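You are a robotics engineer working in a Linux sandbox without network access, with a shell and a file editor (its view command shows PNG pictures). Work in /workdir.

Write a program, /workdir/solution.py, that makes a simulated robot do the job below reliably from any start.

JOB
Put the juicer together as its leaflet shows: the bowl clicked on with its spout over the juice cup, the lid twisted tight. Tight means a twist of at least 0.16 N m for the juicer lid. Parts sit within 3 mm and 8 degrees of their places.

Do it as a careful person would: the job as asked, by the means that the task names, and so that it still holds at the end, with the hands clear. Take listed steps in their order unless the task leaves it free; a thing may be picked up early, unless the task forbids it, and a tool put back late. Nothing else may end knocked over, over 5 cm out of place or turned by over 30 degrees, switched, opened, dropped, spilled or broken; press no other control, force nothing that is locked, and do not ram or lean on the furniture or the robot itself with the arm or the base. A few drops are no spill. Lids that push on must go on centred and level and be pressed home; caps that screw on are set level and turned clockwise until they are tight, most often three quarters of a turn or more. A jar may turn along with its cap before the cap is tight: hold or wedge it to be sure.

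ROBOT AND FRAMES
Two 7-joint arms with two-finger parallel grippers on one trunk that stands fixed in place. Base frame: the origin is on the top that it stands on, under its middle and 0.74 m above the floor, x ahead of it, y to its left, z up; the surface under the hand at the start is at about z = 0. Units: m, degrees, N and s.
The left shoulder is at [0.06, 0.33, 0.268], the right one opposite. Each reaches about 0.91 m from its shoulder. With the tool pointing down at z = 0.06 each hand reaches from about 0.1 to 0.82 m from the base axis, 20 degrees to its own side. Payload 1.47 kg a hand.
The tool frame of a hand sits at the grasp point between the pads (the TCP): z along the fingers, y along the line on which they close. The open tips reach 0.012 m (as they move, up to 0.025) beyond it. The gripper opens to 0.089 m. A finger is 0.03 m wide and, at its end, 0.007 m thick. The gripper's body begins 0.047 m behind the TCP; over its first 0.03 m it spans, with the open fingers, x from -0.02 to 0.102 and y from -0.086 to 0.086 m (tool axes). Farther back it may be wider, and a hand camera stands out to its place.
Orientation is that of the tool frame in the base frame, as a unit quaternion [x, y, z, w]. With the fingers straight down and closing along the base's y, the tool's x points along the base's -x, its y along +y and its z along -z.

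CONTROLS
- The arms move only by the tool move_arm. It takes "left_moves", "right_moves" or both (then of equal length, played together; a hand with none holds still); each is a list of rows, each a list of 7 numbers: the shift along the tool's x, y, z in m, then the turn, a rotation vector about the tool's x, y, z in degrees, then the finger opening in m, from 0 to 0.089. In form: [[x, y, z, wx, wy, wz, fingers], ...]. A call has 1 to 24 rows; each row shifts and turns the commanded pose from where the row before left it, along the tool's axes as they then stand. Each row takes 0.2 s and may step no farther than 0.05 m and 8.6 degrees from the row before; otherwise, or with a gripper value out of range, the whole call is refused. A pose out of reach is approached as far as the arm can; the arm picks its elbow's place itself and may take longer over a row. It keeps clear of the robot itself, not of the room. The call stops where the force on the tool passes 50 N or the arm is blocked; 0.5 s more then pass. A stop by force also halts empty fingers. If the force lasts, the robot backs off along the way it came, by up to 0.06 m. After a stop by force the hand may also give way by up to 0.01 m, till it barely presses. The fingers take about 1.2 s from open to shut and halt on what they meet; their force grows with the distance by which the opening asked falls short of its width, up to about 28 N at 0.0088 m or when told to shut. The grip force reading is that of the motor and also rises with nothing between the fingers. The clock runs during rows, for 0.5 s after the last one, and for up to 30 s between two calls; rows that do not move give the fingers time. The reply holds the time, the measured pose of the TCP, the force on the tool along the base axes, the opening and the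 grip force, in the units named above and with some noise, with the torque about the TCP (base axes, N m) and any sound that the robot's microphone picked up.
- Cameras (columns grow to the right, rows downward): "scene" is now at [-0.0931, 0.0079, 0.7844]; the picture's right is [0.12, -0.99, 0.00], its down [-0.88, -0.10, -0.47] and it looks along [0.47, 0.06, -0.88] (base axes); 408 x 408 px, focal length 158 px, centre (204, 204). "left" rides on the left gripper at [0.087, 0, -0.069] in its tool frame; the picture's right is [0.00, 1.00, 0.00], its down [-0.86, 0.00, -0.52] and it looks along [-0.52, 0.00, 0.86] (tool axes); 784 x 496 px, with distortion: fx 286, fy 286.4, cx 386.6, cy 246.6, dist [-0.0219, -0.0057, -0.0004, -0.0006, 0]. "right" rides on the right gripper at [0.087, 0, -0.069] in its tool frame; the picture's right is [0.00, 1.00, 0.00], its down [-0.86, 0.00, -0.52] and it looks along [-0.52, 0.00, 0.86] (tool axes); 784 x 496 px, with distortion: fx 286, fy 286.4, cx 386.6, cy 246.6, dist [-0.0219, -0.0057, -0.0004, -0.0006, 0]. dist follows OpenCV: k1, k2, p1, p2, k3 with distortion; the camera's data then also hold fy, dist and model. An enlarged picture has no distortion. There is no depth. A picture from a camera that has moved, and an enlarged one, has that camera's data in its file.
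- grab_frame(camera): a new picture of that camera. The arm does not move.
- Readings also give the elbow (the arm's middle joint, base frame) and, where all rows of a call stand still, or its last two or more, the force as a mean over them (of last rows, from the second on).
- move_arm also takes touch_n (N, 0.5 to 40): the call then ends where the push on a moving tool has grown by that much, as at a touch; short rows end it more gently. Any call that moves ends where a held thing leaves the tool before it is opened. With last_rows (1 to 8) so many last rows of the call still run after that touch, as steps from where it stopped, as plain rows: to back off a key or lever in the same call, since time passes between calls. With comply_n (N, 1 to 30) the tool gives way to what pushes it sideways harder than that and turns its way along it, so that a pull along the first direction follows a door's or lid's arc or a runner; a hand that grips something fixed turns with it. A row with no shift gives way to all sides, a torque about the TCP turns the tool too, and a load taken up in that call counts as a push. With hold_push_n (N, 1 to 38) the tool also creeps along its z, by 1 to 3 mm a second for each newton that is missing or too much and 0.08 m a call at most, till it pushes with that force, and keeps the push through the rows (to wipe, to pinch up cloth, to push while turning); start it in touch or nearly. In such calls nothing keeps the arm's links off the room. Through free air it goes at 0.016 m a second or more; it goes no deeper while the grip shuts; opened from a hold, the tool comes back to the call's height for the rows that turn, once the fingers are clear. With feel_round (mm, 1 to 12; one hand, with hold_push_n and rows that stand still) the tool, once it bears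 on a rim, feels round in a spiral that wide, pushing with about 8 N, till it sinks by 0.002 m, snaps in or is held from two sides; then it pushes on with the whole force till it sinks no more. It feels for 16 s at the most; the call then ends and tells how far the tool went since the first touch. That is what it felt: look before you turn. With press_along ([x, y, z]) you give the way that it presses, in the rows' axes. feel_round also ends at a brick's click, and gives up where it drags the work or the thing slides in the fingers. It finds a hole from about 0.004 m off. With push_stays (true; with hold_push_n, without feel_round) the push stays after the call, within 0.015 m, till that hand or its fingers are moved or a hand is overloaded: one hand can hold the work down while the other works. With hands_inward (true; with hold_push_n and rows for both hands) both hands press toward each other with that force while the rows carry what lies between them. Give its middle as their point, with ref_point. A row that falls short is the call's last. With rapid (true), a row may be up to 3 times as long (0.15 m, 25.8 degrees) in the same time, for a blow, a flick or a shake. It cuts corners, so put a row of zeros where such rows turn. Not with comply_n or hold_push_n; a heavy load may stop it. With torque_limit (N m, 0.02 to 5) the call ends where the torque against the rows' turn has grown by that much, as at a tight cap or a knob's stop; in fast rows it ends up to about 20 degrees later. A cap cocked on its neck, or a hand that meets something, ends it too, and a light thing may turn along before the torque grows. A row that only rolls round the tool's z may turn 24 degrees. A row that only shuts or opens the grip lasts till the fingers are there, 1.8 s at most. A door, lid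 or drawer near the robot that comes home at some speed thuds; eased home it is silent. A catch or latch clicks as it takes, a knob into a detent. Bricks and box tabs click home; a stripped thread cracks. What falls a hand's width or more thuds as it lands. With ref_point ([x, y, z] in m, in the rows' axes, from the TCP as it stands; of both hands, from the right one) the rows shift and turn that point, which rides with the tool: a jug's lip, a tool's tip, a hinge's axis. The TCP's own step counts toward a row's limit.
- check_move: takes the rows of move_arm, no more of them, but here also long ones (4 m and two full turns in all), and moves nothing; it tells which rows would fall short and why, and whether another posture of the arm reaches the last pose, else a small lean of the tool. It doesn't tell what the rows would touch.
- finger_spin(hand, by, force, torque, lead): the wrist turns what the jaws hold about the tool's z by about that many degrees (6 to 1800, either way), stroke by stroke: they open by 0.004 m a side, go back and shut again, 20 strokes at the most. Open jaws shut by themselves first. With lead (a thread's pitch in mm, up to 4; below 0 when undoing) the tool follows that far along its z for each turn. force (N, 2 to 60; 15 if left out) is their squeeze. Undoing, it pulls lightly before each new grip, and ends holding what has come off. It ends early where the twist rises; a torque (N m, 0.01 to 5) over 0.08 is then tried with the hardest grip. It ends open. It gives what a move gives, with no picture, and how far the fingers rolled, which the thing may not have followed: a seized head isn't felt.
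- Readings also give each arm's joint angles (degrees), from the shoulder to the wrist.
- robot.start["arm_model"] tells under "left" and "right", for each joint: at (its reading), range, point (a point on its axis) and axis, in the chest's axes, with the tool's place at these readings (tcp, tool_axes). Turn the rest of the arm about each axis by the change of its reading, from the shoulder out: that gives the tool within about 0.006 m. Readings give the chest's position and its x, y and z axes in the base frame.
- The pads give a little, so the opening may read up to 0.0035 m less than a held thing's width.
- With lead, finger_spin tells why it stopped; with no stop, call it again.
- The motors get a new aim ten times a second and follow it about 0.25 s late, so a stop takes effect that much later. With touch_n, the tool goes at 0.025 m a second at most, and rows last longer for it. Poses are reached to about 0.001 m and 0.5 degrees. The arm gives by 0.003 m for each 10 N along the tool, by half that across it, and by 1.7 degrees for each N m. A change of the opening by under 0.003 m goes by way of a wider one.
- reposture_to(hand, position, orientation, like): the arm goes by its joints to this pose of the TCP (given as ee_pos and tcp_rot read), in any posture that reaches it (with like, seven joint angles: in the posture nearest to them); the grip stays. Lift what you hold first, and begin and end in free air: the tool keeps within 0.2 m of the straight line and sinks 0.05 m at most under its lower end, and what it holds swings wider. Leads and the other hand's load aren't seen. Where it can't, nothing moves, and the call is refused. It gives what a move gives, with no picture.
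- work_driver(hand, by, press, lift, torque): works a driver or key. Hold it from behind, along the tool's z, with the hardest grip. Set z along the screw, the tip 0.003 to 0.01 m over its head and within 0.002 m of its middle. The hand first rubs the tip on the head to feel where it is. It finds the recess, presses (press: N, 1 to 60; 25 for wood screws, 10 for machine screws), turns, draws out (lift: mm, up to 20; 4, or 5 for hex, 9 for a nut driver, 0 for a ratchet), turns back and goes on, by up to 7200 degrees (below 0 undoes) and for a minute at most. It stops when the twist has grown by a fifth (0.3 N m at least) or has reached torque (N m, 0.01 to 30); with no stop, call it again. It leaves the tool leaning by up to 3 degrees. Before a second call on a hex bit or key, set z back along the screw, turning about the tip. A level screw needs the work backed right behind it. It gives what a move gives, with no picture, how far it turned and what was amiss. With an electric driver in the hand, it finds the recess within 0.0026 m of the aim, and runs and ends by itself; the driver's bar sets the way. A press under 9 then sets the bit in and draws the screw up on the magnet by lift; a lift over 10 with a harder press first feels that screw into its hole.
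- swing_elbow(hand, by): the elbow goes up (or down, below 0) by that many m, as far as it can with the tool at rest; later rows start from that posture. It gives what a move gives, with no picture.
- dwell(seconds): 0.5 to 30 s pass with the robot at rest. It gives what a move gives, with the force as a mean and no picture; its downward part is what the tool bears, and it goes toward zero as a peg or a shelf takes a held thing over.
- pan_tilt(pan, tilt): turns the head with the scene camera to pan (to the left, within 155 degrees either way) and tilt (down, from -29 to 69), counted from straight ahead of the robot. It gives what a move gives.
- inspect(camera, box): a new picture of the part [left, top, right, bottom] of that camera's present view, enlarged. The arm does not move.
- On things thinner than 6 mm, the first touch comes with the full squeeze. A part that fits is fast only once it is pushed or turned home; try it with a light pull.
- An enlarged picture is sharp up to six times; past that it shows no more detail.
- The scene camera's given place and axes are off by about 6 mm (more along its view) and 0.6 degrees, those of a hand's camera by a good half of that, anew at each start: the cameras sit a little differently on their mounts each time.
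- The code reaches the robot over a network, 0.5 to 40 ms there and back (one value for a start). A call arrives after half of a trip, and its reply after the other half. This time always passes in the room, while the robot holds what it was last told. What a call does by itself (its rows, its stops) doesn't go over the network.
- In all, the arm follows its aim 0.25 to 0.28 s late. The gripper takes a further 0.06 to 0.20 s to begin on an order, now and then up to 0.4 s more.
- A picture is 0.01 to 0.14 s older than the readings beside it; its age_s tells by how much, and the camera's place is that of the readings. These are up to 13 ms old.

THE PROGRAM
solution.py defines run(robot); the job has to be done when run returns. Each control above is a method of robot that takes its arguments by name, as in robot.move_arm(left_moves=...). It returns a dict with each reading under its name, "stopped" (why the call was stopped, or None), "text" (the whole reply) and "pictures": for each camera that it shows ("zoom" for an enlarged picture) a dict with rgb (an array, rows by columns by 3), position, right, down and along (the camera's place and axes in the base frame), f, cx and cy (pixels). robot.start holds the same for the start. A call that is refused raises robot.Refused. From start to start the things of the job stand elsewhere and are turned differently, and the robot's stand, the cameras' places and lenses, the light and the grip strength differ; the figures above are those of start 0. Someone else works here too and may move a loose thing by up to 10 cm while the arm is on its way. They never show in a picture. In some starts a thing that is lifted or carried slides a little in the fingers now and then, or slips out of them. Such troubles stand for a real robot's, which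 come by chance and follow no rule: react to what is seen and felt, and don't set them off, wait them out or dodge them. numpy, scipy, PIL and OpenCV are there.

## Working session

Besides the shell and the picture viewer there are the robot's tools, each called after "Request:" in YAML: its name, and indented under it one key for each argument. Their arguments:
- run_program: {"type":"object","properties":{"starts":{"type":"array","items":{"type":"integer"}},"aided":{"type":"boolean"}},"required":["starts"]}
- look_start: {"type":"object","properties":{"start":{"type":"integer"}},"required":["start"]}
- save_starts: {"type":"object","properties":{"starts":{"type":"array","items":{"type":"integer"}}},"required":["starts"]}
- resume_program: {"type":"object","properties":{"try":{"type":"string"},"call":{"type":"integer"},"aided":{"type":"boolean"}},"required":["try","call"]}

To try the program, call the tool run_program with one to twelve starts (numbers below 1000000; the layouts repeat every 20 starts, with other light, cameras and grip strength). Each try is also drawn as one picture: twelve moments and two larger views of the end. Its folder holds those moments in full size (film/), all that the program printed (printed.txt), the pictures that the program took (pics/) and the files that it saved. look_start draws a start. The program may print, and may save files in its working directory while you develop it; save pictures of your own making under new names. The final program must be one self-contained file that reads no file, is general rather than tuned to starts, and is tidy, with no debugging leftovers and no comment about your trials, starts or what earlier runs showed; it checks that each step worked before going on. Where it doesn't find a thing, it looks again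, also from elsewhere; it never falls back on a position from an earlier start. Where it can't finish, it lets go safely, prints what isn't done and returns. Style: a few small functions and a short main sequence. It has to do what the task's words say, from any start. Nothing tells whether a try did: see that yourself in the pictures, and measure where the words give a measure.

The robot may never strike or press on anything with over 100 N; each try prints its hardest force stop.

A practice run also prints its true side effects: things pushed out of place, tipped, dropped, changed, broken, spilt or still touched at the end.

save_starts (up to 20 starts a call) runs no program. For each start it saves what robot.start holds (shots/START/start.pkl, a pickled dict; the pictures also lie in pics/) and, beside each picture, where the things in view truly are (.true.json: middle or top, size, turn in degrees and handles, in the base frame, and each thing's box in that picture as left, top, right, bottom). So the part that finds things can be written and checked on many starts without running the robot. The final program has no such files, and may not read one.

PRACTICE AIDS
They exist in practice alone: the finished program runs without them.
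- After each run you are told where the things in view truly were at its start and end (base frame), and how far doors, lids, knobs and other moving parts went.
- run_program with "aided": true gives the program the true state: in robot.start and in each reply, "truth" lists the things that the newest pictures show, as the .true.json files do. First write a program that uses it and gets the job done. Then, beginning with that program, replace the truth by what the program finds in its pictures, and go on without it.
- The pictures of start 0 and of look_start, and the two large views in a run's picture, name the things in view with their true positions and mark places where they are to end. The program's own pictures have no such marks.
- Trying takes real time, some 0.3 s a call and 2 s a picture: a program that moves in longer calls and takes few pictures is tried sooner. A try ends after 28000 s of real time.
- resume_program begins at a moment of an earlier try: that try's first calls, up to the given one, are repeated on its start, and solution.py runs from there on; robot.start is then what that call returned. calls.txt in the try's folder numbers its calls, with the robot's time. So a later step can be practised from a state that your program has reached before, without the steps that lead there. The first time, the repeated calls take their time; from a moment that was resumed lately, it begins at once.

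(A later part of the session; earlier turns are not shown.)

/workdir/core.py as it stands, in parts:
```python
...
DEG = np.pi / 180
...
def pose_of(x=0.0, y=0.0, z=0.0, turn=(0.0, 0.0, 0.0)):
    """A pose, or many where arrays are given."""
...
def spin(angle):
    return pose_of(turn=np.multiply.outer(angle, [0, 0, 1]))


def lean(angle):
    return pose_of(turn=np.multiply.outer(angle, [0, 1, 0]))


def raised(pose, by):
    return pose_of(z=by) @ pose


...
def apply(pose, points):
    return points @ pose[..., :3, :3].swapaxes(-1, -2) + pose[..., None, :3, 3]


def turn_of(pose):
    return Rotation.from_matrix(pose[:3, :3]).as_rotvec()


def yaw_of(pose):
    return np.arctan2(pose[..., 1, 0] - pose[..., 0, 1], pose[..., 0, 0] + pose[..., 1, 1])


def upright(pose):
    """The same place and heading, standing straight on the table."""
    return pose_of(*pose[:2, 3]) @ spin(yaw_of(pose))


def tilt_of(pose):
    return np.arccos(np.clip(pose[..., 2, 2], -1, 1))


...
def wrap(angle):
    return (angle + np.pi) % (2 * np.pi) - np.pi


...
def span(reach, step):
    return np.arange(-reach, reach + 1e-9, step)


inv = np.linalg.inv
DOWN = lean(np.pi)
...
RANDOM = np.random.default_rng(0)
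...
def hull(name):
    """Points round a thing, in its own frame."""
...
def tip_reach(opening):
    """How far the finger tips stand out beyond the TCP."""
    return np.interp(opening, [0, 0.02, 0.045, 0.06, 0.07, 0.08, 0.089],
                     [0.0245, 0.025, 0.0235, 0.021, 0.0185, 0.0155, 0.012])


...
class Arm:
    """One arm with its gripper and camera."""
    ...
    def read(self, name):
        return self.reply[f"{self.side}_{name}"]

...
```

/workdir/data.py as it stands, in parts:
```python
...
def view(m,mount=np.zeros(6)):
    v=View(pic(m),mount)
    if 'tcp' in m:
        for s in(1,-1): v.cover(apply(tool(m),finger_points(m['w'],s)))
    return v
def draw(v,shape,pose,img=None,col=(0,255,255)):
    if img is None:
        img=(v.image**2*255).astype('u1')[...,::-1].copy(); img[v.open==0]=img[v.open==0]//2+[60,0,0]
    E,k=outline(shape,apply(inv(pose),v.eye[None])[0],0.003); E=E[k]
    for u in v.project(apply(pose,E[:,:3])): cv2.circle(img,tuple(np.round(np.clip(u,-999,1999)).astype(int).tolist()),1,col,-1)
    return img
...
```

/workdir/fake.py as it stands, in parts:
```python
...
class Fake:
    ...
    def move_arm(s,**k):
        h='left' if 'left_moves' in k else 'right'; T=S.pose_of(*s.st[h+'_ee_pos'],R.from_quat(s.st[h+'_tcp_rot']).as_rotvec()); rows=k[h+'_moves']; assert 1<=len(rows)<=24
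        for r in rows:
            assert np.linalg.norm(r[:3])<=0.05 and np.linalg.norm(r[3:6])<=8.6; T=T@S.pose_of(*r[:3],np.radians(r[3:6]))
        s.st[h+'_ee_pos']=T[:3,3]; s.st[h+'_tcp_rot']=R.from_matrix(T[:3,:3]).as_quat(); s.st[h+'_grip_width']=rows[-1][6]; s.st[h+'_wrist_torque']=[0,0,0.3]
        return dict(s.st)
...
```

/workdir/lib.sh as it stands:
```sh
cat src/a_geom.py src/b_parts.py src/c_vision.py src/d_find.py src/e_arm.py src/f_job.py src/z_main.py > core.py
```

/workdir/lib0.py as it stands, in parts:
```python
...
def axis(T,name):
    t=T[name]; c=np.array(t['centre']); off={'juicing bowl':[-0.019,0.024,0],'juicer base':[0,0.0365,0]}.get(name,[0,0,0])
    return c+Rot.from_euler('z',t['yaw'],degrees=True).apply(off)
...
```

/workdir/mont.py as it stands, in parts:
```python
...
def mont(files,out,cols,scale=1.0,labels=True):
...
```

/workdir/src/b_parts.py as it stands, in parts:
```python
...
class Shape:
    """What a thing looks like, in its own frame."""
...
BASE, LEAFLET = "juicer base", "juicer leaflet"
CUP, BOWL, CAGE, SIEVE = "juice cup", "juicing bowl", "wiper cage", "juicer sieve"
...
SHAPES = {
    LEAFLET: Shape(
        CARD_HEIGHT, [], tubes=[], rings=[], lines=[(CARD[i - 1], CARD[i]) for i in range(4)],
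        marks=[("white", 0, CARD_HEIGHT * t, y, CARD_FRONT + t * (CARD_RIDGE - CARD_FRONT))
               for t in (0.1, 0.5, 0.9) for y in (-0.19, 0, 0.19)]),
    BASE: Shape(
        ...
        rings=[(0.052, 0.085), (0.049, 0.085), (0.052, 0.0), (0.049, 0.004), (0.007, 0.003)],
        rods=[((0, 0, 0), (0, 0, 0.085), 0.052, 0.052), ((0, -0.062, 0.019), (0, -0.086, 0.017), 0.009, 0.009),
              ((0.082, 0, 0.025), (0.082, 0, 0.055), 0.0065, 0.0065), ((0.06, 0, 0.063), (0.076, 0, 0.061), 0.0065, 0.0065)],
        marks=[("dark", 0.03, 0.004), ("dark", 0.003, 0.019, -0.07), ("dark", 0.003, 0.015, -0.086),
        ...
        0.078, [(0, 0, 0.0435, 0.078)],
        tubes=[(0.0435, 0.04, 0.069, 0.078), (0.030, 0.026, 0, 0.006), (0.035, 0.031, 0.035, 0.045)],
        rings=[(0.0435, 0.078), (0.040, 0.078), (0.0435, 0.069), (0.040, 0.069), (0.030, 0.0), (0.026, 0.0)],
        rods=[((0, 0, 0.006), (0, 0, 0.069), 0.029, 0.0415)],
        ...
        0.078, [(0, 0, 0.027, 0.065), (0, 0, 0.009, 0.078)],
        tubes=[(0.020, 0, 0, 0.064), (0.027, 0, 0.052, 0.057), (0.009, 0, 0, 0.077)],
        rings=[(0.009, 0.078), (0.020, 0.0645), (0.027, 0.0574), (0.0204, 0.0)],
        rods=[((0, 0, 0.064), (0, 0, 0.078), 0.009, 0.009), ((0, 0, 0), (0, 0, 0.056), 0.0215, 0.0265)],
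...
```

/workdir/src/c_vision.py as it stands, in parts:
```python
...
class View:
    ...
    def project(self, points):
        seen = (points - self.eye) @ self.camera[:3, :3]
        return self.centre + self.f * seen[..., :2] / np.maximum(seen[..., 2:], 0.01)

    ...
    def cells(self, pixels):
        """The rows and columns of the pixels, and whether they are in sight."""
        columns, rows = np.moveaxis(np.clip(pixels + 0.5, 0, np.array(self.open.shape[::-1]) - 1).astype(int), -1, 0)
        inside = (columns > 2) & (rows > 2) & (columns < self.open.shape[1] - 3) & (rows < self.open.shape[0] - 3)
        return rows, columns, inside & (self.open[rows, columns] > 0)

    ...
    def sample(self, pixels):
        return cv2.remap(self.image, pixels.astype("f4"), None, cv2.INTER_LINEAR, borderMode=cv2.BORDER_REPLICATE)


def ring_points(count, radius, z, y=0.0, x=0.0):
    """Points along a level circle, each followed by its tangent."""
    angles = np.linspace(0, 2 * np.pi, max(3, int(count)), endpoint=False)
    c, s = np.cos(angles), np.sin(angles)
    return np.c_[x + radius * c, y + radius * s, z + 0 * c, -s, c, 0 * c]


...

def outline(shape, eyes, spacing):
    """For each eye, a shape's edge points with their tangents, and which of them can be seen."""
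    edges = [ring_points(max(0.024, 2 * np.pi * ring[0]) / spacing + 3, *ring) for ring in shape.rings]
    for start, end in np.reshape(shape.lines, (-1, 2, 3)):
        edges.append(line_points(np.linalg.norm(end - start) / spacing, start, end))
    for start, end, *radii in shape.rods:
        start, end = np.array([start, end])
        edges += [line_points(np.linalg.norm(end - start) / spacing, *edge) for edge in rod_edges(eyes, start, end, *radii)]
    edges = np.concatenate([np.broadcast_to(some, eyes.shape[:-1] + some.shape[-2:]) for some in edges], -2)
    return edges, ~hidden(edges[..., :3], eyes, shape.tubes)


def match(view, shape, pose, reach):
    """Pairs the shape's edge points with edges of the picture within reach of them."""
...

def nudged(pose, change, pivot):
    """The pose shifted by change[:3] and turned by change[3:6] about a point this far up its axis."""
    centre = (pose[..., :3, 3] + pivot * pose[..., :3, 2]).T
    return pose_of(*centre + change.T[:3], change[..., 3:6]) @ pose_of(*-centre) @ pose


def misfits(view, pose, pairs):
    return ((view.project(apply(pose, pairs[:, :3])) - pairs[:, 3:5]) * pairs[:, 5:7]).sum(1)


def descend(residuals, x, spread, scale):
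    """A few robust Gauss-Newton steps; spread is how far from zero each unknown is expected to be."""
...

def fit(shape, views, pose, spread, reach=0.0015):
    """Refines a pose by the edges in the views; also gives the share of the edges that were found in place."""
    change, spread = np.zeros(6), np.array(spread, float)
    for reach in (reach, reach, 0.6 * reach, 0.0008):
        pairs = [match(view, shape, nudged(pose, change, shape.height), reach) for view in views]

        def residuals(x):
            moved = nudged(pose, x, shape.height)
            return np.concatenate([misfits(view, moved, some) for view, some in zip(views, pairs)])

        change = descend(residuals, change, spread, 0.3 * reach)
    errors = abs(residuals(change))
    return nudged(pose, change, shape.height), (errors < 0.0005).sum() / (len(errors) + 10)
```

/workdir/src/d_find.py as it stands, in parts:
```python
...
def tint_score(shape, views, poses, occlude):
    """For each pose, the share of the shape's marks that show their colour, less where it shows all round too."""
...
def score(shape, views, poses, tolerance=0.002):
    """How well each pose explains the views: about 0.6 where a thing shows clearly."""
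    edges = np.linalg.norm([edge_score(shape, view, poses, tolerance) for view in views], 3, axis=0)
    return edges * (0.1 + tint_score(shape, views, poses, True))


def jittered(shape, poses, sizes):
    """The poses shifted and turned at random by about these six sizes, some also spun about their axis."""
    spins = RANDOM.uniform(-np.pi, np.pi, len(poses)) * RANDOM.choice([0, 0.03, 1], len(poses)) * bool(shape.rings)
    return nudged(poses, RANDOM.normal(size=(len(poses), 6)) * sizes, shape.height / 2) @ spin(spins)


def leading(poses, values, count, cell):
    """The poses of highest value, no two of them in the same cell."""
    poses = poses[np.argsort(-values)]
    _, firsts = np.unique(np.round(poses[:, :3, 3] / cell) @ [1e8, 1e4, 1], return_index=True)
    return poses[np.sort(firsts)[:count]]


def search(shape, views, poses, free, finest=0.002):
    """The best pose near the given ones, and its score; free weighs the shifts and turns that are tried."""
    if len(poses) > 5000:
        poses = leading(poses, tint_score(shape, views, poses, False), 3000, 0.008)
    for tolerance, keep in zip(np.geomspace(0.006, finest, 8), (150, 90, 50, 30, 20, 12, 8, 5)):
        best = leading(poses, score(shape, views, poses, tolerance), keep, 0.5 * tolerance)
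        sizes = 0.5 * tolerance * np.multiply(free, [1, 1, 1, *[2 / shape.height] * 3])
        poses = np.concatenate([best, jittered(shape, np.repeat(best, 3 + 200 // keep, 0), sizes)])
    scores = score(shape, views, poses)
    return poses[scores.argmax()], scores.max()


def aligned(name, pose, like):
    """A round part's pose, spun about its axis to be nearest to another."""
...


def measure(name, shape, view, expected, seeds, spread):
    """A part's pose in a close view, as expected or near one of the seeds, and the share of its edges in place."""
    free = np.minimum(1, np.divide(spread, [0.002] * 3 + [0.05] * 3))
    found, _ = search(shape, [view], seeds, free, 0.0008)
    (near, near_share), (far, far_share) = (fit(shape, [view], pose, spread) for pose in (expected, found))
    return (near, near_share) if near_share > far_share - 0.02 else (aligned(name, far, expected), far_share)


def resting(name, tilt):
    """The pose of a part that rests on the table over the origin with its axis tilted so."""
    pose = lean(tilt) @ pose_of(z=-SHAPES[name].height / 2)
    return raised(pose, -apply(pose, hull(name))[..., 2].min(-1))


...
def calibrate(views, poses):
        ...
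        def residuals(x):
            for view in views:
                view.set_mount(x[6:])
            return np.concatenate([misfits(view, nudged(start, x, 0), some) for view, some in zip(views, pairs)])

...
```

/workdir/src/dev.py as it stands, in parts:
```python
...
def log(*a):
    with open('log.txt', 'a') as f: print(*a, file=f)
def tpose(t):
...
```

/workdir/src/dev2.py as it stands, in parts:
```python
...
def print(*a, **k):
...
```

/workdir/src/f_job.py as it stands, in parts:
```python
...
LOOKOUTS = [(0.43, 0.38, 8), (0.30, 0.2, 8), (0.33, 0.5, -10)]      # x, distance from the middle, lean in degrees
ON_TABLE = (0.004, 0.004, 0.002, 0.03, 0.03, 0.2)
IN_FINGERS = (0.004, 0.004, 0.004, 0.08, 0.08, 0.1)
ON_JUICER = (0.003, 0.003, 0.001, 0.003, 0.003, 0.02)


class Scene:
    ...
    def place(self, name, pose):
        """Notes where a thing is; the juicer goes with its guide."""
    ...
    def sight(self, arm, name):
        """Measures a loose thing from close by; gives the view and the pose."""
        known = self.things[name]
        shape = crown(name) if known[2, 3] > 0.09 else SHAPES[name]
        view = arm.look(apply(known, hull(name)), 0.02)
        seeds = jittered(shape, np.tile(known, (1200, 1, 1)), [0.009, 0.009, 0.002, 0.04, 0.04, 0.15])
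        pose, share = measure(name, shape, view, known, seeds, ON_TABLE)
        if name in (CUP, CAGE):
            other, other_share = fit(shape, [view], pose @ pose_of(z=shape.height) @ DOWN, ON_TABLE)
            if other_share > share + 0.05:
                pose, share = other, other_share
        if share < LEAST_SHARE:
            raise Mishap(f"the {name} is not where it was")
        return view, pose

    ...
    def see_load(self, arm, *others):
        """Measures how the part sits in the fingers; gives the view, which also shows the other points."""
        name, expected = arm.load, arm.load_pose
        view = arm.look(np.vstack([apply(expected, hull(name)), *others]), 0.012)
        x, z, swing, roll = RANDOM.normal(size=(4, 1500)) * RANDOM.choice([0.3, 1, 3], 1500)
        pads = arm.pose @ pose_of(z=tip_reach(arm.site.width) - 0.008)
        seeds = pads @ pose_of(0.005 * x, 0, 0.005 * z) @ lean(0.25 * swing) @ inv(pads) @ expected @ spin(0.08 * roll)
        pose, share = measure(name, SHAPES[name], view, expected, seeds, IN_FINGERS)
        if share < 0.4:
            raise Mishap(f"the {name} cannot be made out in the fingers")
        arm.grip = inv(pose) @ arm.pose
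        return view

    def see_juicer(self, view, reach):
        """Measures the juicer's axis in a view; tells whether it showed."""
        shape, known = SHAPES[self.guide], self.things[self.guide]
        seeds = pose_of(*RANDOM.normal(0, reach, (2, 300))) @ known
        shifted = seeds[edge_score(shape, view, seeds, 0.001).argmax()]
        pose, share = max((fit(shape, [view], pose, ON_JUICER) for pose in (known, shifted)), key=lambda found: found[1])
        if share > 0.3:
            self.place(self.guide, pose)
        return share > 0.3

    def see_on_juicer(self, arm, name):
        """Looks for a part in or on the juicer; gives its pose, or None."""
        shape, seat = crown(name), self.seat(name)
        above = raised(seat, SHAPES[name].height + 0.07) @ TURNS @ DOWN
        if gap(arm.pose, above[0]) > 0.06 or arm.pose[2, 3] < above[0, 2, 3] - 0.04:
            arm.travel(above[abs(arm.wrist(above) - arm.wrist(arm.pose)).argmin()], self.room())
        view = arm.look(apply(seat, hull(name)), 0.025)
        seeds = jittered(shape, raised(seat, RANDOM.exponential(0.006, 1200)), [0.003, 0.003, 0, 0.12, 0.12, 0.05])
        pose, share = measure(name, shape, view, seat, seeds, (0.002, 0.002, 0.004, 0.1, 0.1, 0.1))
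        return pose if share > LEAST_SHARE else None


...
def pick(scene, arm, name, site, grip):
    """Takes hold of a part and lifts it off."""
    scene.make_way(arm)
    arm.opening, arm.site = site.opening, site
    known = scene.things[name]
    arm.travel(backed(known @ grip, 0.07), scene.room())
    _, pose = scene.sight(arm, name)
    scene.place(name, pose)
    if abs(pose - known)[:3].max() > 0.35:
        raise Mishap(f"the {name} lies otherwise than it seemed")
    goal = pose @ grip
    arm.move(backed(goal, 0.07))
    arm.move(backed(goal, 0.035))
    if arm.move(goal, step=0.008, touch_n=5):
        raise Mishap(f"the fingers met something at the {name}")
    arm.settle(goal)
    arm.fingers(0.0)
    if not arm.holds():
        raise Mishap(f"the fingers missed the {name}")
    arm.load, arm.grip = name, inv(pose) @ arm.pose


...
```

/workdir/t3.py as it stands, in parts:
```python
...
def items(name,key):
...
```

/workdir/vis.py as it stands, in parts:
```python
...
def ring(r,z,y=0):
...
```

View /workdir/v/a.png

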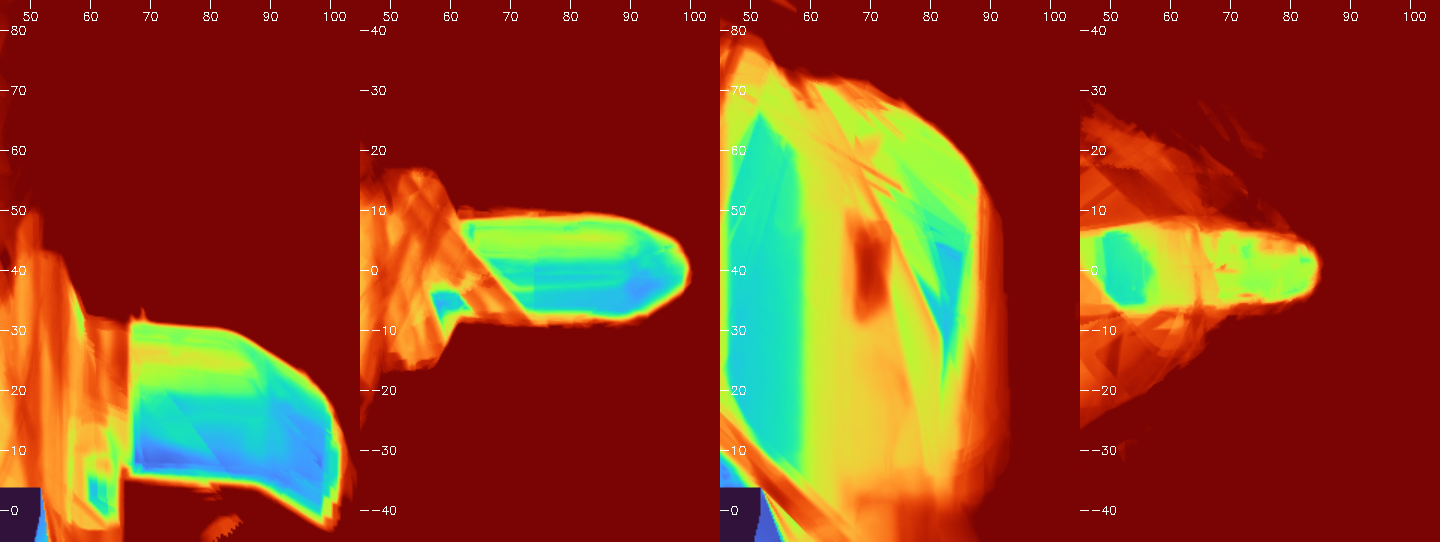

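```bash
cd /workdir && python - <<'E'
def sub(f,a,b,c=1):
    s=open(f).read(); assert a in s,(f,a); open(f,'w').write(s.replace(a,b,c))
f='src/b_parts.py'
sub(f,'''((0, -0.062, 0.019), (0, -0.086, 0.017), 0.009, 0.009),
              ((0.082, 0, 0.025), (0.082, 0, 0.055), 0.0065, 0.0065), ((0.06, 0, 0.063), (0.076, 0, 0.061), 0.0065, 0.0065)],''',
'''((0, -0.063, 0.0188), (0, -0.087, 0.0172), 0.009, 0.009),
              ((0.082, 0, 0.03), (0.082, 0, 0.05), 0.006, 0.006), ((0.06, 0, 0.064), (0.077, 0, 0.0585), 0.006, 0.006)],''')
sub(f,'''tubes=[(0.0435, 0.04, 0.069, 0.078), (0.030, 0.026, 0, 0.006), (0.035, 0.031, 0.035, 0.045)],
        rings=[(0.0435, 0.078), (0.040, 0.078), (0.0435, 0.069), (0.040, 0.069), (0.030, 0.0), (0.026, 0.0)],''',
'''tubes=[(0.0435, 0.04, 0.069, 0.078), (0.030, 0.026, 0, 0.008), (0.031, 0.028, 0.012, 0.025),
               (0.035, 0.0315, 0.03, 0.045), (0.039, 0.0355, 0.05, 0.064)],
        rings=[(0.0435, 0.078), (0.040, 0.078), (0.0435, 0.069), (0.0403, 0.069), (0.030, 0.0), (0.026, 0.0), (0.0268, 0.009)],''')
sub(f,'rings=[(0.009, 0.078), (0.020, 0.0645), (0.027, 0.0574), (0.0204, 0.0)],','rings=[(0.009, 0.0772), (0.020, 0.0645), (0.0271, 0.0572), (0.0212, 0.0)],')
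sub(f,'(0.009, 0, 0, 0.077)],','(0.009, 0, 0, 0.0765)],')
f='src/c_vision.py'
sub(f,'''def nudged(pose, change, pivot):
    """The pose shifted by change[:3] and turned by change[3:6] about a point this far up its axis."""
    centre = (pose[..., :3, 3] + pivot * pose[..., :3, 2]).T
    return pose_of(*centre + change.T[:3], change[..., 3:6]) @ pose_of(*-centre) @ pose
''','''def pivot(pose, height):
    """A level frame at a point this far up a part's axis."""
    return pose_of(*(pose[..., :3, 3] + height * pose[..., :3, 2]).T)


def nudged(pose, change, frame):
    """The pose shifted by change[:3] and turned by change[3:6] in this frame."""
    return frame @ pose_of(*change.T[:3], change[..., 3:6]) @ inv(frame) @ pose
''')
s=open(f).read(); a=s.index('def fit(')
s=s[:a]+'''def fit(shape, view, pose, spread, frame=None):
    """Refines a pose by the edges in a view; also gives the share of the edges that were found in place."""
    change, frame = np.zeros(6), pivot(pose, shape.height) if frame is None else frame
    for reach in (0.0015, 0.0015, 0.001, 0.0008):
        pairs = match(view, shape, nudged(pose, change, frame), reach)
        change = descend(lambda x: misfits(view, nudged(pose, x, frame), pairs), change, np.array(spread), 0.3 * reach)
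    pose = nudged(pose, change, frame)
    return pose, (abs(misfits(view, pose, pairs)) < 0.0005).sum() / (len(pairs) + 10)


def headed(view, pose):
    """The bowl's pose, spun to where its dark spout and handle stand out best."""
    poses = pose @ spin(span(25 * DEG, 0.25 * DEG))
    eyes = apply(inv(poses), view.eye[None])[:, 0]
    contrast, in_sight = 0.0, True
    for grow in (-0.0015, 0.0015):
        rods = [(start, end, radius + grow, radius + grow) for start, end, radius, _ in SHAPES[BOWL].rods[1:]]
        pixels = view.project(apply(poses, outline(Shape(0, [], [], [], rods), eyes, 0.002)[0][..., :3]))
        contrast, in_sight = view.sample(pixels).mean(-1) - contrast, in_sight & view.cells(pixels)[2]
    return poses[(np.clip(contrast, -0.15, 0.15) * in_sight).sum(1).argmax()]


'''
open(f,'w').write(s)
f='src/d_find.py'
sub(f,'''def jittered(shape, poses, sizes):
    """The poses shifted and turned at random by about these six sizes, some also spun about their axis."""
    spins = RANDOM.uniform(-np.pi, np.pi, len(poses)) * RANDOM.choice([0, 0.03, 1], len(poses)) * bool(shape.rings)
    return nudged(poses, RANDOM.normal(size=(len(poses), 6)) * sizes, shape.height / 2) @ spin(spins)
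''','''def jittered(shape, poses, sizes, frame=None):
    """The poses shifted and turned at random by about these six sizes, some also spun about their axis."""
    spins = RANDOM.uniform(-np.pi, np.pi, len(poses)) * RANDOM.choice([0, 0.03, 1], len(poses)) * bool(shape.rings)
    frame = pivot(poses, shape.height / 2) if frame is None else frame
    return nudged(poses, RANDOM.normal(size=(len(poses), 6)) * sizes, frame) @ spin(spins)
''')
sub(f,'def search(shape, views, poses, free, finest=0.002):','def search(shape, views, poses, free, finest=0.002, frame=None):')
sub(f,'np.repeat(best, 3 + 200 // keep, 0), sizes)])','np.repeat(best, 3 + 200 // keep, 0), sizes, frame)])')
s=open(f).read(); a=s.index('def measure('); b=s.index('def resting(')
s=s[:a]+'''def measure(name, shape, view, expected, spread, frame=None):
    """A part's pose in a close view, and the share of its edges in place; spread tells how it may have moved."""
    seeds = jittered(shape, np.tile(expected, (1500, 1, 1)), np.outer(RANDOM.choice([0.3, 1, 3], 1500), spread), frame)
    found, _ = search(shape, [view], seeds, np.minimum(1, np.divide(spread, [0.002] * 3 + [0.05] * 3)), 0.0008, frame)
    (near, near_share), (far, far_share) = (fit(shape, view, pose, spread, frame) for pose in (expected, found))
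    pose, share = (near, near_share) if near_share > far_share - 0.02 else (aligned(name, far, expected), far_share)
    return headed(view, pose) if name == BOWL else pose, share


'''+s[b:]
s=s.replace('nudged(start, x, 0)','nudged(start, x, pivot(start, 0))')
open(f,'w').write(s)
f='src/f_job.py'
sub(f,'''ON_TABLE = (0.004, 0.004, 0.002, 0.03, 0.03, 0.2)
IN_FINGERS = (0.004, 0.004, 0.004, 0.08, 0.08, 0.1)
ON_JUICER = (0.003, 0.003, 0.001, 0.003, 0.003, 0.02)
''','''STANDING = (0.007, 0.007, 0.002, 1e-4, 1e-4, 0.1)       # how far a thing may be off: three shifts, three turns
ASKEW = (0.007, 0.007, 0.003, 0.05, 0.05, 0.1)
GRIPPED = (0.004, 1e-4, 0.005, 0.001, 0.15, 0.001)
PINCHED = (0.004, 0.0005, 0.005, 0.025, 0.15, 0.05)
GUIDING = (0.003, 0.003, 0.001, 0.003, 0.003, 0.02)
SEATED = (0.002, 0.002, 0.003, 0.08, 0.08, 0.05)
''')
sub(f,'''        seeds = jittered(shape, np.tile(known, (1200, 1, 1)), [0.009, 0.009, 0.002, 0.04, 0.04, 0.15])
        pose, share = measure(name, shape, view, known, seeds, ON_TABLE)
        if name in (CUP, CAGE):
            other, other_share = fit(shape, [view], pose @ pose_of(z=shape.height) @ DOWN, ON_TABLE)
''','''        pose, share = measure(name, shape, view, known, ASKEW)
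        if tilt_of(pose) < 6 * DEG:
            level, level_share = fit(shape, view, raised(upright(pose), pose[2, 3]), STANDING)
            if level_share > share - 0.1:
                pose = level
        if name in (CUP, CAGE):
            other, other_share = fit(shape, view, pose @ pose_of(z=shape.height) @ DOWN, ASKEW)
''')
sub(f,'''        x, z, swing, roll = RANDOM.normal(size=(4, 1500)) * RANDOM.choice([0.3, 1, 3], 1500)
        pads = arm.pose @ pose_of(z=tip_reach(arm.site.width) - 0.008)
        seeds = pads @ pose_of(0.005 * x, 0, 0.005 * z) @ lean(0.25 * swing) @ inv(pads) @ expected @ spin(0.08 * roll)
        pose, share = measure(name, SHAPES[name], view, expected, seeds, IN_FINGERS)
''','''        pads = arm.pose @ pose_of(z=tip_reach(arm.site.width) - 0.008)
        pose, share = measure(name, SHAPES[name], view, expected, PINCHED if arm.site.wall else GRIPPED, pads)
''')
sub(f,'fit(shape, [view], pose, ON_JUICER)','fit(shape, view, pose, GUIDING)')
sub(f,'''        seeds = jittered(shape, raised(seat, RANDOM.exponential(0.006, 1200)), [0.003, 0.003, 0, 0.12, 0.12, 0.05])
        pose, share = measure(name, shape, view, seat, seeds, (0.002, 0.002, 0.004, 0.1, 0.1, 0.1))
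''','''        pose, share = measure(name, shape, view, seat, SEATED, pivot(seat, shape.height))
''')
sub(f,'arm.load, arm.grip = name, inv(pose) @ arm.pose','arm.load, arm.grip = name, grip')
E
bash lib.sh; cat > t14.py <<'E'
"""replays the close measurements of old (aided) and new runs"""
from t3 import *
import sys,time
def err(n,T,t):
    d=T[:3,3]-tpose(t)[:3,3] if n in(BASE,BOWL) and t['tilt']<3 else (T@pose_of(z=SHAPES[n].height/2))[:3,3]-t['centre']
    return 'd(%.1f %.1f %.1f)%s t%.1f Tt%s'%(*d*1000,' dy%.1f'%(wrap(yaw_of(T)-t['yaw']*DEG)/DEG) if n in(BASE,BOWL) else '',tilt_of(T)/DEG,t['tilt'])
if __name__=='__main__':
  if sys.argv[1]=='bowl':
    for key in('locate','in_hand','verify'):
      o=[]
      for run,m,v,T in items(BOWL,key):
        if m['truth'][BOWL]['tilt']>3: continue
        p,q=measure(BOWL,SHAPES[BOWL],v,T@spin(.1),SEATED); o.append(wrap(yaw_of(p)-yaw_of(T))/DEG)
      print(key,np.round(o,1))
  else:
    out=[]
    for run,m,v,T in items(SIEVE,'verify'):
        seat=tpose(m['truth'][BASE])@pose_of(z=.104); S=SHAPES[SIEVE]
        p,q=measure(SIEVE,S,v,seat,SEATED,pivot(seat,S.height)); t=m['truth'][SIEVE]
        u=np.array(t['centre'][:2])-seat[:2,3]; a=np.arctan2(-u[1],-u[0]); G=pose_of(*t['centre'])@spin(a)@lean(t['tilt']*DEG)@pose_of(z=-.039)
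        g,gq=fit(S,v,G,SEATED)
        print(run[-10:],err(SIEVE,p,t),'%.2f'%q,'| true seed',err(SIEVE,g,t),'%.2f'%gq,'upright %.2f'%fit(S,v,seat,SEATED)[1],score(S,[v],np.array([p,g]),.0008)); out.append(draw(v,S,g))
    mont(out,'v/a.png',3,.75)
E
python t14.py bowl; python t14.py sieve
```

```text
locate [ 1.8  0.3 -0.1 -1.   0.3  0.1  0.2  0.9]
in_hand [  1.9   1.8   2.1  -1.1  -1.1  -0.8   0.3  -1.2   0.9 -75.2 -75.  -72.2   2.9   3.5   3.4   0.4   0.9  -0.2   1.2   0.5  -0.2]
verify [-0.7 -1.1  1.1  0.4  0.7 -0.6  0.1]
012_start1 d(6.8 -1.7 -3.0) t0.6 Tt9 0.66 | true seed d(-0.4 0.7 -0.6) t9.7 Tt9 0.73 upright 0.66 [0.4015 0.4192]
015_start2 d(6.9 -4.7 -4.3) t0.7 Tt11 0.60 | true seed d(-1.0 0.5 0.2) t11.1 Tt11 0.81 upright 0.60 [0.2805 0.4357]
015_start3 d(7.5 -4.3 -4.4) t1.0 Tt11 0.65 | true seed d(0.9 1.0 -0.0) t11.3 Tt11 0.83 upright 0.65 [0.3805 0.5094]
015_start5 d(-1.3 -1.9 -0.1) t9.2 Tt10 0.71 | true seed d(-0.4 -0.8 -0.3) t9.6 Tt10 0.78 upright 0.62 [0.4315 0.4993]
015_start6 d(1.9 -1.5 -0.9) t0.6 Tt0 0.67 | true seed d(0.1 1.2 0.9) t0.2 Tt0 0.77 upright 0.67 [0.3989 0.391 ]
015_start8 d(10.0 -0.6 -6.0) t1.2 Tt13 0.66 | true seed d(0.2 1.3 -0.5) t13.3 Tt13 0.84 upright 0.66 [0.3019 0.5176]
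015_start9 d(7.4 -0.5 -5.3) t0.4 Tt9 0.61 | true seed d(-0.2 -0.6 1.3) t9.5 Tt9 0.87 upright 0.61 [0.2626 0.4209]
```

View /workdir/v/a.png

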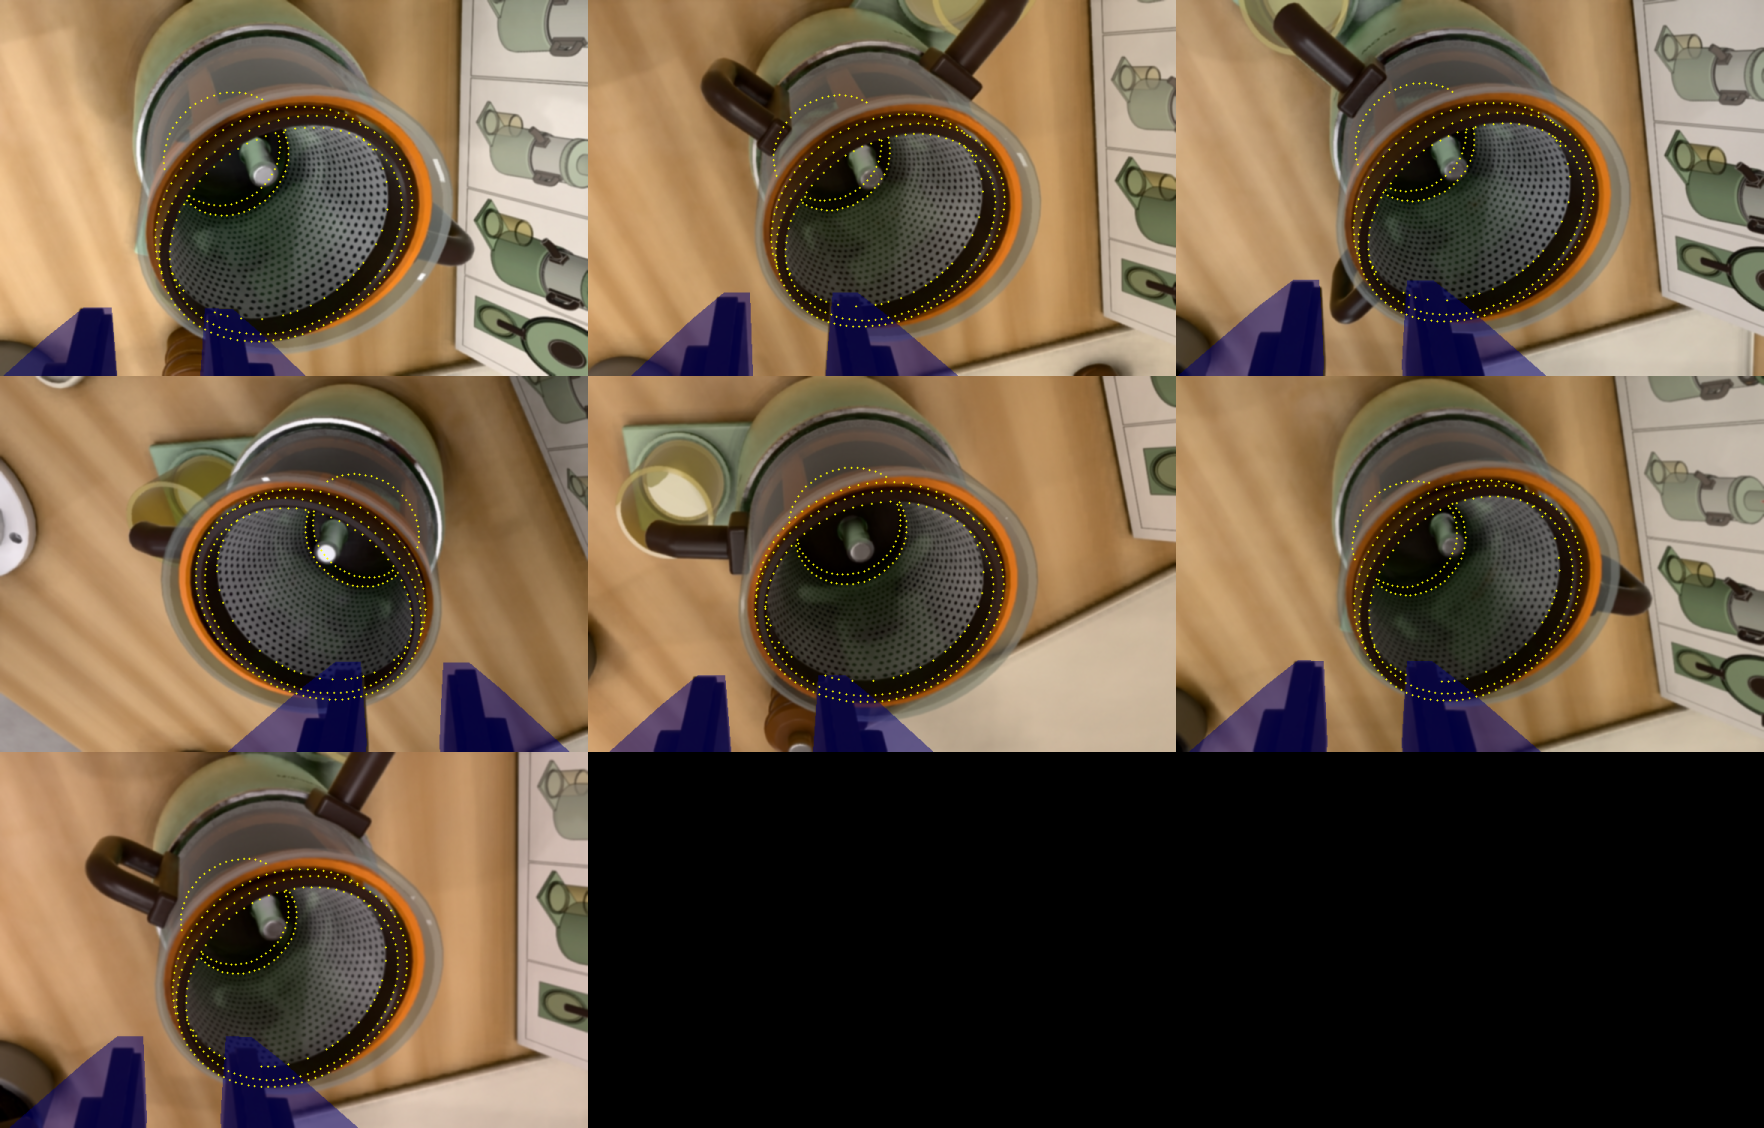

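```bash
cd /workdir && python - <<'E'
def sub(f,a,b,c=1):
    s=open(f).read(); assert a in s,(f,a); open(f,'w').write(s.replace(a,b,c))
f='src/d_find.py'
s=open(f).read(); a=s.index('def search('); b=s.index('def resting(')
s=s[:a]+'''def search(shape, views, poses, free, tolerances=(0.006, 0.002), frame=None):
    """The best pose near the given ones, and its score; free weighs the shifts and turns that are tried."""
    if len(poses) > 5000:
        poses = leading(poses, tint_score(shape, views, poses, False), 3000, 0.008)
    for tolerance, keep in zip(np.geomspace(*tolerances, 8), (150, 90, 50, 30, 20, 12, 8, 5)):
        best = leading(poses, score(shape, views, poses, tolerance), keep, 0.5 * tolerance)
        sizes = 0.5 * tolerance * np.multiply(free, [1, 1, 1, *[2 / shape.height] * 3])
        poses = np.concatenate([best, jittered(shape, np.repeat(best, 3 + 200 // keep, 0), sizes, frame)])
    scores = score(shape, views, poses, tolerances[1])
    return poses[scores.argmax()], scores.max()


def aligned(name, pose, like):
    """A round part's pose, spun about its axis to be nearest to another."""
    return pose if name in (BASE, BOWL) else pose @ spin(-yaw_of(inv(like) @ pose))


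def measure(name, shape, view, expected, spread, frame=None, others=()):
    """A part's pose in a close view, and the share of its edges in place; spread tells how it may have moved."""
    free, starts = np.minimum(1, np.divide(spread, [0.002] * 3 + [0.05] * 3)), [expected]
    near, far = (jittered(shape, np.tile(expected, (1000, 1, 1)), np.multiply(spread, wide), frame) for wide in (0.5, 2))
    for seeds, tolerance in ((near, 0.0015), (far, 0.004), *((some, 0.0015) for some in others)):
        starts.append(aligned(name, search(shape, [view], seeds, free, (tolerance, 0.0008), frame)[0], expected))
    fits = [fit(shape, view, start, spread, frame) for start in starts]
    pose, share = max(fits, key=lambda found: found[1] + 0.02 * (found is fits[0]))
    return headed(view, pose) if name == BOWL else pose, share


def askew(name, seat):
    """Poses of a part that leans over its seat, with its top in the middle and its foot on the seat or stuck above."""
    top, headings = pose_of(z=SHAPES[name].height), spin(RANDOM.uniform(-np.pi, np.pi, 1500))
    poses = top @ headings @ lean(RANDOM.uniform(0, 16 * DEG, 1500)) @ inv(top @ headings)
    lifts = RANDOM.uniform(0, 0.04, 1500) * (RANDOM.random(1500) < 0.5)
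    return seat @ raised(poses, lifts - apply(poses, hull(name))[..., 2].min(-1))


'''+s[b:]
open(f,'w').write(s)
sub('src/f_job.py','SEATED, pivot(seat, shape.height))','SEATED, pivot(seat, shape.height), [askew(name, seat)])')
sub('t14.py',"SEATED,pivot(seat,S.height)); t=","SEATED,pivot(seat,S.height),[askew(SIEVE,seat)]); t=")
E
bash lib.sh; time python t14.py sieve;  python t14.py bowl
```

```text
012_start1 d(6.8 -1.7 -3.0) t0.6 Tt9 0.66 | true seed d(-0.4 0.7 -0.6) t9.7 Tt9 0.73 upright 0.66 [0.4015 0.4192]
015_start2 d(1.1 -7.5 -0.5) t9.8 Tt11 0.65 | true seed d(-1.0 0.5 0.2) t11.1 Tt11 0.81 upright 0.60 [0.3775 0.4357]
015_start3 d(0.9 1.0 -0.0) t11.3 Tt11 0.83 | true seed d(0.9 1.0 -0.0) t11.3 Tt11 0.83 upright 0.65 [0.4761 0.5094]
015_start5 d(-0.4 -0.8 -0.3) t9.6 Tt10 0.79 | true seed d(-0.4 -0.8 -0.3) t9.6 Tt10 0.78 upright 0.62 [0.4586 0.4993]
015_start6 d(3.6 0.5 5.1) t5.9 Tt0 0.71 | true seed d(0.1 1.2 0.9) t0.2 Tt0 0.77 upright 0.67 [0.4214 0.391 ]
015_start8 d(10.0 -0.6 -6.0) t1.2 Tt13 0.66 | true seed d(0.2 1.3 -0.5) t13.3 Tt13 0.84 upright 0.66 [0.3019 0.5176]
015_start9 d(0.8 -2.3 -0.8) t8.1 Tt9 0.68 | true seed d(-0.2 -0.6 1.3) t9.5 Tt9 0.87 upright 0.61 [0.3645 0.4209]
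locate [ 1.6  0.6 -0.1 -1.   0.3  0.3  0.2  0.9]
in_hand [  1.8   2.1   2.1  -1.1  -1.2  -1.4   0.6  -1.1  -1.2 -73.2 -74.5 -71.8   2.9   3.5   3.4   0.4   0.7  -0.2   0.6   0.6  -0.3]
verify [-0.6 -0.9  0.9  0.2  0.7 -0.5  0.1]
real	0m10.984s
user	0m10.016s
sys	0m0.262s
```

```bash
cd /workdir && python - <<'E'
def sub(f,a,b,c=1):
    s=open(f).read(); assert a in s,(f,a); open(f,'w').write(s.replace(a,b,c))
f='src/c_vision.py'
s=open(f).read(); a=s.index('def headed(')
s=s[:a]+'''def contrast(view, poses, dark, light):
    """For each pose, how much darker the edge points of one shape show than those of the other."""
    eyes, levels, in_sight = apply(inv(poses), view.eye[None])[:, 0], [], True
    for shape in (dark, light):
        edges, seen = outline(shape, eyes, np.pi / 1000, 24)
        pixels = view.project(apply(poses, edges[..., :3]))
        levels.append(view.sample(pixels).mean(-1))
        in_sight = in_sight & seen & view.cells(pixels)[2]
    return (np.clip(np.log(levels[1] / levels[0]), -0.3, 0.3) * in_sight).sum(1) / (in_sight.sum(1) + 10)


'''
s=s.replace("def outline(shape, eyes, spacing):","def outline(shape, eyes, spacing, count=0):")
s=s.replace("ring_points(max(0.024, 2 * np.pi * ring[0]) / spacing + 3, *ring)","ring_points(count or max(0.024, 2 * np.pi * ring[0]) / spacing + 3, *ring)")
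s=s.replace("outline(shape, eyes, np.pi / 1000, 24)","outline(shape, eyes, 0.002, 48)")
s=s.replace("levels.append(view.sample(pixels).mean(-1))","levels.append(view.sample(pixels).mean(-1) + 0.05)")
open(f,'w').write(s)
f='src/d_find.py'
s=open(f).read(); a=s.index('def measure('); b=s.index('def resting(')
s=s[:a]+'''def measure(name, shape, view, expected, spread, frame=None):
    """A part's pose in a close view, and the share of its edges in place; spread tells how it may have moved."""
    free, starts = np.minimum(1, np.divide(spread, [0.002] * 3 + [0.05] * 3)), [expected]
    for wide, tolerance in ((0.5, 0.0015), (2, 0.004)):
        seeds = jittered(shape, np.tile(expected, (1000, 1, 1)), np.multiply(spread, wide), frame)
        starts.append(aligned(name, search(shape, [view], seeds, free, (tolerance, 0.0008), frame)[0], expected))
    fits = [fit(shape, view, start, spread, frame) for start in starts]
    pose, share = max(fits, key=lambda found: found[1] + 0.02 * (found is fits[0]))
    return headed(view, pose) if name == BOWL else pose, share


def headed(view, pose):
    """The bowl's pose, spun to where its dark spout and handle stand out best."""
    poses = pose @ spin(span(25 * DEG, 0.25 * DEG))
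    within, beside = (Shape(0, [], [], [], [(*ends, radius + more, radius + more) for *ends, radius, _ in SHAPES[BOWL].rods[1:]])
                      for more in (-0.0015, 0.0015))
    return poses[contrast(view, poses, within, beside).argmax()]


def leaning_sieve(view, seat):
    """The sieve's pose in the cage, where its mesh stands out best from its dark bands; its foot may be off centre."""
    sieve = SHAPES[SIEVE]
    bands = replace(sieve, rods=(), rings=[(0.0415, 0.078), (0.04, 0.0715), (0.026, 0.007)])
    mesh = replace(sieve, rods=(), rings=[(0.0385, 0.078), (0.0395, 0.0665), (0.027, 0.012)])
    poses, top = np.tile(seat, (3000, 1, 1)), pivot(seat, sieve.height)
    for shift, tilt in ((0.001, 0.13), (0.0007, 0.02), (0.0004, 0.01)):
        poses = nudged(poses, RANDOM.normal(size=(len(poses), 6)) * [shift, shift, 0, tilt, tilt, 0], top)
        poses = raised(poses, seat[2, 3] - apply(poses, hull(SIEVE))[..., 2].min(-1))
        poses = np.repeat(poses[np.argsort(-contrast(view, poses, bands, mesh))[:30]], 20, 0)
    return poses[0]


'''+s[b:]
open(f,'w').write(s)
sub('src/f_job.py','SEATED, pivot(seat, shape.height), [askew(name, seat)])','SEATED, pivot(seat, shape.height))')
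sub('t14.py',"p,q=measure(SIEVE,S,v,seat,SEATED,pivot(seat,S.height),[askew(SIEVE,seat)]); t=m['truth'][SIEVE]","t=m['truth'][SIEVE]; p=leaning_sieve(v,seat); print(err(SIEVE,p,t),end=' -> '); p,q=fit(S,v,p,SEATED)")
E
bash lib.sh; time python t14.py sieve | cut -c1-130;  python t14.py bowl
```

```text
d(0.5 0.5 0.5) t9.9 Tt9 -> 012_start1 d(0.5 1.1 1.2) t8.8 Tt9 0.70 | true seed d(-0.4 0.7 -0.6) t9.7 Tt9 0.73 upright 0.66 [0.3966
d(0.7 -1.7 -0.7) t9.4 Tt11 -> 015_start2 d(0.7 -1.0 1.4) t8.3 Tt11 0.74 | true seed d(-1.0 0.5 0.2) t11.1 Tt11 0.81 upright 0.60 [
d(2.2 -1.4 -0.5) t9.6 Tt11 -> 015_start3 d(2.4 -0.6 1.1) t8.4 Tt11 0.74 | true seed d(0.9 1.0 -0.0) t11.3 Tt11 0.83 upright 0.65 [
d(-2.6 0.0 0.2) t11.5 Tt10 -> 015_start5 d(-1.5 0.7 0.9) t12.1 Tt10 0.62 | true seed d(-0.4 -0.8 -0.3) t9.6 Tt10 0.78 upright 0.62
d(0.8 -0.4 0.6) t1.2 Tt0 -> 015_start6 d(0.9 -0.1 0.8) t1.9 Tt0 0.73 | true seed d(0.1 1.2 0.9) t0.2 Tt0 0.77 upright 0.67 [0.3441
d(1.6 0.2 0.0) t13.9 Tt13 -> 015_start8 d(2.0 -0.1 -2.5) t13.8 Tt13 0.58 | true seed d(0.2 1.3 -0.5) t13.3 Tt13 0.84 upright 0.66 
d(1.5 -2.5 -0.0) t10.9 Tt9 -> 015_start9 d(1.3 -1.7 -0.2) t11.5 Tt9 0.67 | true seed d(-0.2 -0.6 1.3) t9.5 Tt9 0.87 upright 0.61 [
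locate [ 1.9  0.4  0.  -0.9  0.3  0.2  0.2  1.1]
in_hand [  1.9   1.8   1.8  -1.3  -1.2  -0.9   0.6   0.1  -1.2 -73.4 -72.2 -72.3   2.9   3.5   3.4  -0.7  -0.2  -0.6   1.3   2.6  -0.6]
verify [-0.7 -1.1  0.9  0.4  0.4 -0.6  0.1]
real	0m7.656s
user	0m6.426s
sys	0m0.607s
```

```bash
cd /workdir && cat core.py > solution.py && cat >> solution.py <<'E'

def run(robot):
    np.set_printoptions(precision=2, suppress=True, linewidth=200)
    arm = Arm(robot, "left", [])
    cmd = arm.pose
    out = open("log.txt", "w")
    def go(d, n=1, **k):
        nonlocal cmd
        rows = [[float(x) / n for x in d] + [0, 0, 0, 0.089]] * n
        arm.reply = robot.move_arm(left_moves=rows, **k)
        cmd = cmd @ pose_of(*d)
        e = inv(cmd) @ arm.pose
        print(np.array(d) * 1000, n, k, e[:3, 3] * 1000, turn_of(e) / DEG, file=out)
    go((0, 0, 0)); go((0, 0, 0))
    for i in range(4): go((0, 0, 0.005), 3)
    for i in range(4): go((0.0005, 0, 0))
    for i in range(4): go((0, 0.0002, 0))
    for i in range(3): go((0, -0.001, 0))
    for i in range(4): go((0, 0, -0.012), 1); go((0, 0, 0.012), 8, touch_n=3)
    for i in range(5): go((0, 0, 0.001))
    for i in range(3): go((0, 0, -0.04), 2)
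    go((0, 0, 0))
E
```

```text
(no output)
```

Request:
run_program:
  starts: [2]
  aided: true

```text
start 2: the program ran to its end; ended at 33 s after 34 calls; force stops 0; side effects: none; picture: runs/019_start2/film.png
truly, at the start (base frame, m): juicer base middle [0.315, 0.224, 0.066], turned 123.0 degrees; wiper cage middle [0.406, 0.594, 0.042], turned -17.0 degrees; juicer sieve middle [0.272, -0.3, 0.043], turned -91.0 degrees; auger middle [0.437, -0.142, 0.043], turned 87.0 degrees; pusher middle [0.301, 0.402, 0.042], turned 17.0 degrees; juice cup middle [0.244, 0.545, 0.037], turned 152.0 degrees; juicing bowl middle [0.257, -0.136, 0.047], turned 166.0 degrees; juicer lid middle [0.453, 0.45, 0.041], turned -90.0 degrees; juicer leaflet middle [0.546, 0.15, 0.133], turned -90.0 degrees; right juicer tray middle [0.358, -0.215, 0.006], turned -90.0 degrees; left juicer tray middle [0.358, 0.515, 0.006], turned -90.0 degrees
truly, at the end (base frame, m): juicer base middle [0.315, 0.224, 0.066], turned 123.0 degrees; wiper cage middle [0.406, 0.594, 0.042], turned -17.0 degrees; juicer sieve middle [0.272, -0.3, 0.043], turned -91.0 degrees; auger middle [0.437, -0.142, 0.043], turned 87.0 degrees; pusher middle [0.301, 0.402, 0.042], turned 17.0 degrees; juice cup middle [0.244, 0.545, 0.037], turned 152.0 degrees; juicing bowl middle [0.257, -0.136, 0.047], turned 166.0 degrees; juicer lid middle [0.453, 0.45, 0.041], turned -90.0 degrees; right juicer tray middle [0.358, -0.215, 0.006], turned -90.0 degrees; juicer leaflet middle [0.546, 0.15, 0.133], turned -90.0 degrees
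```

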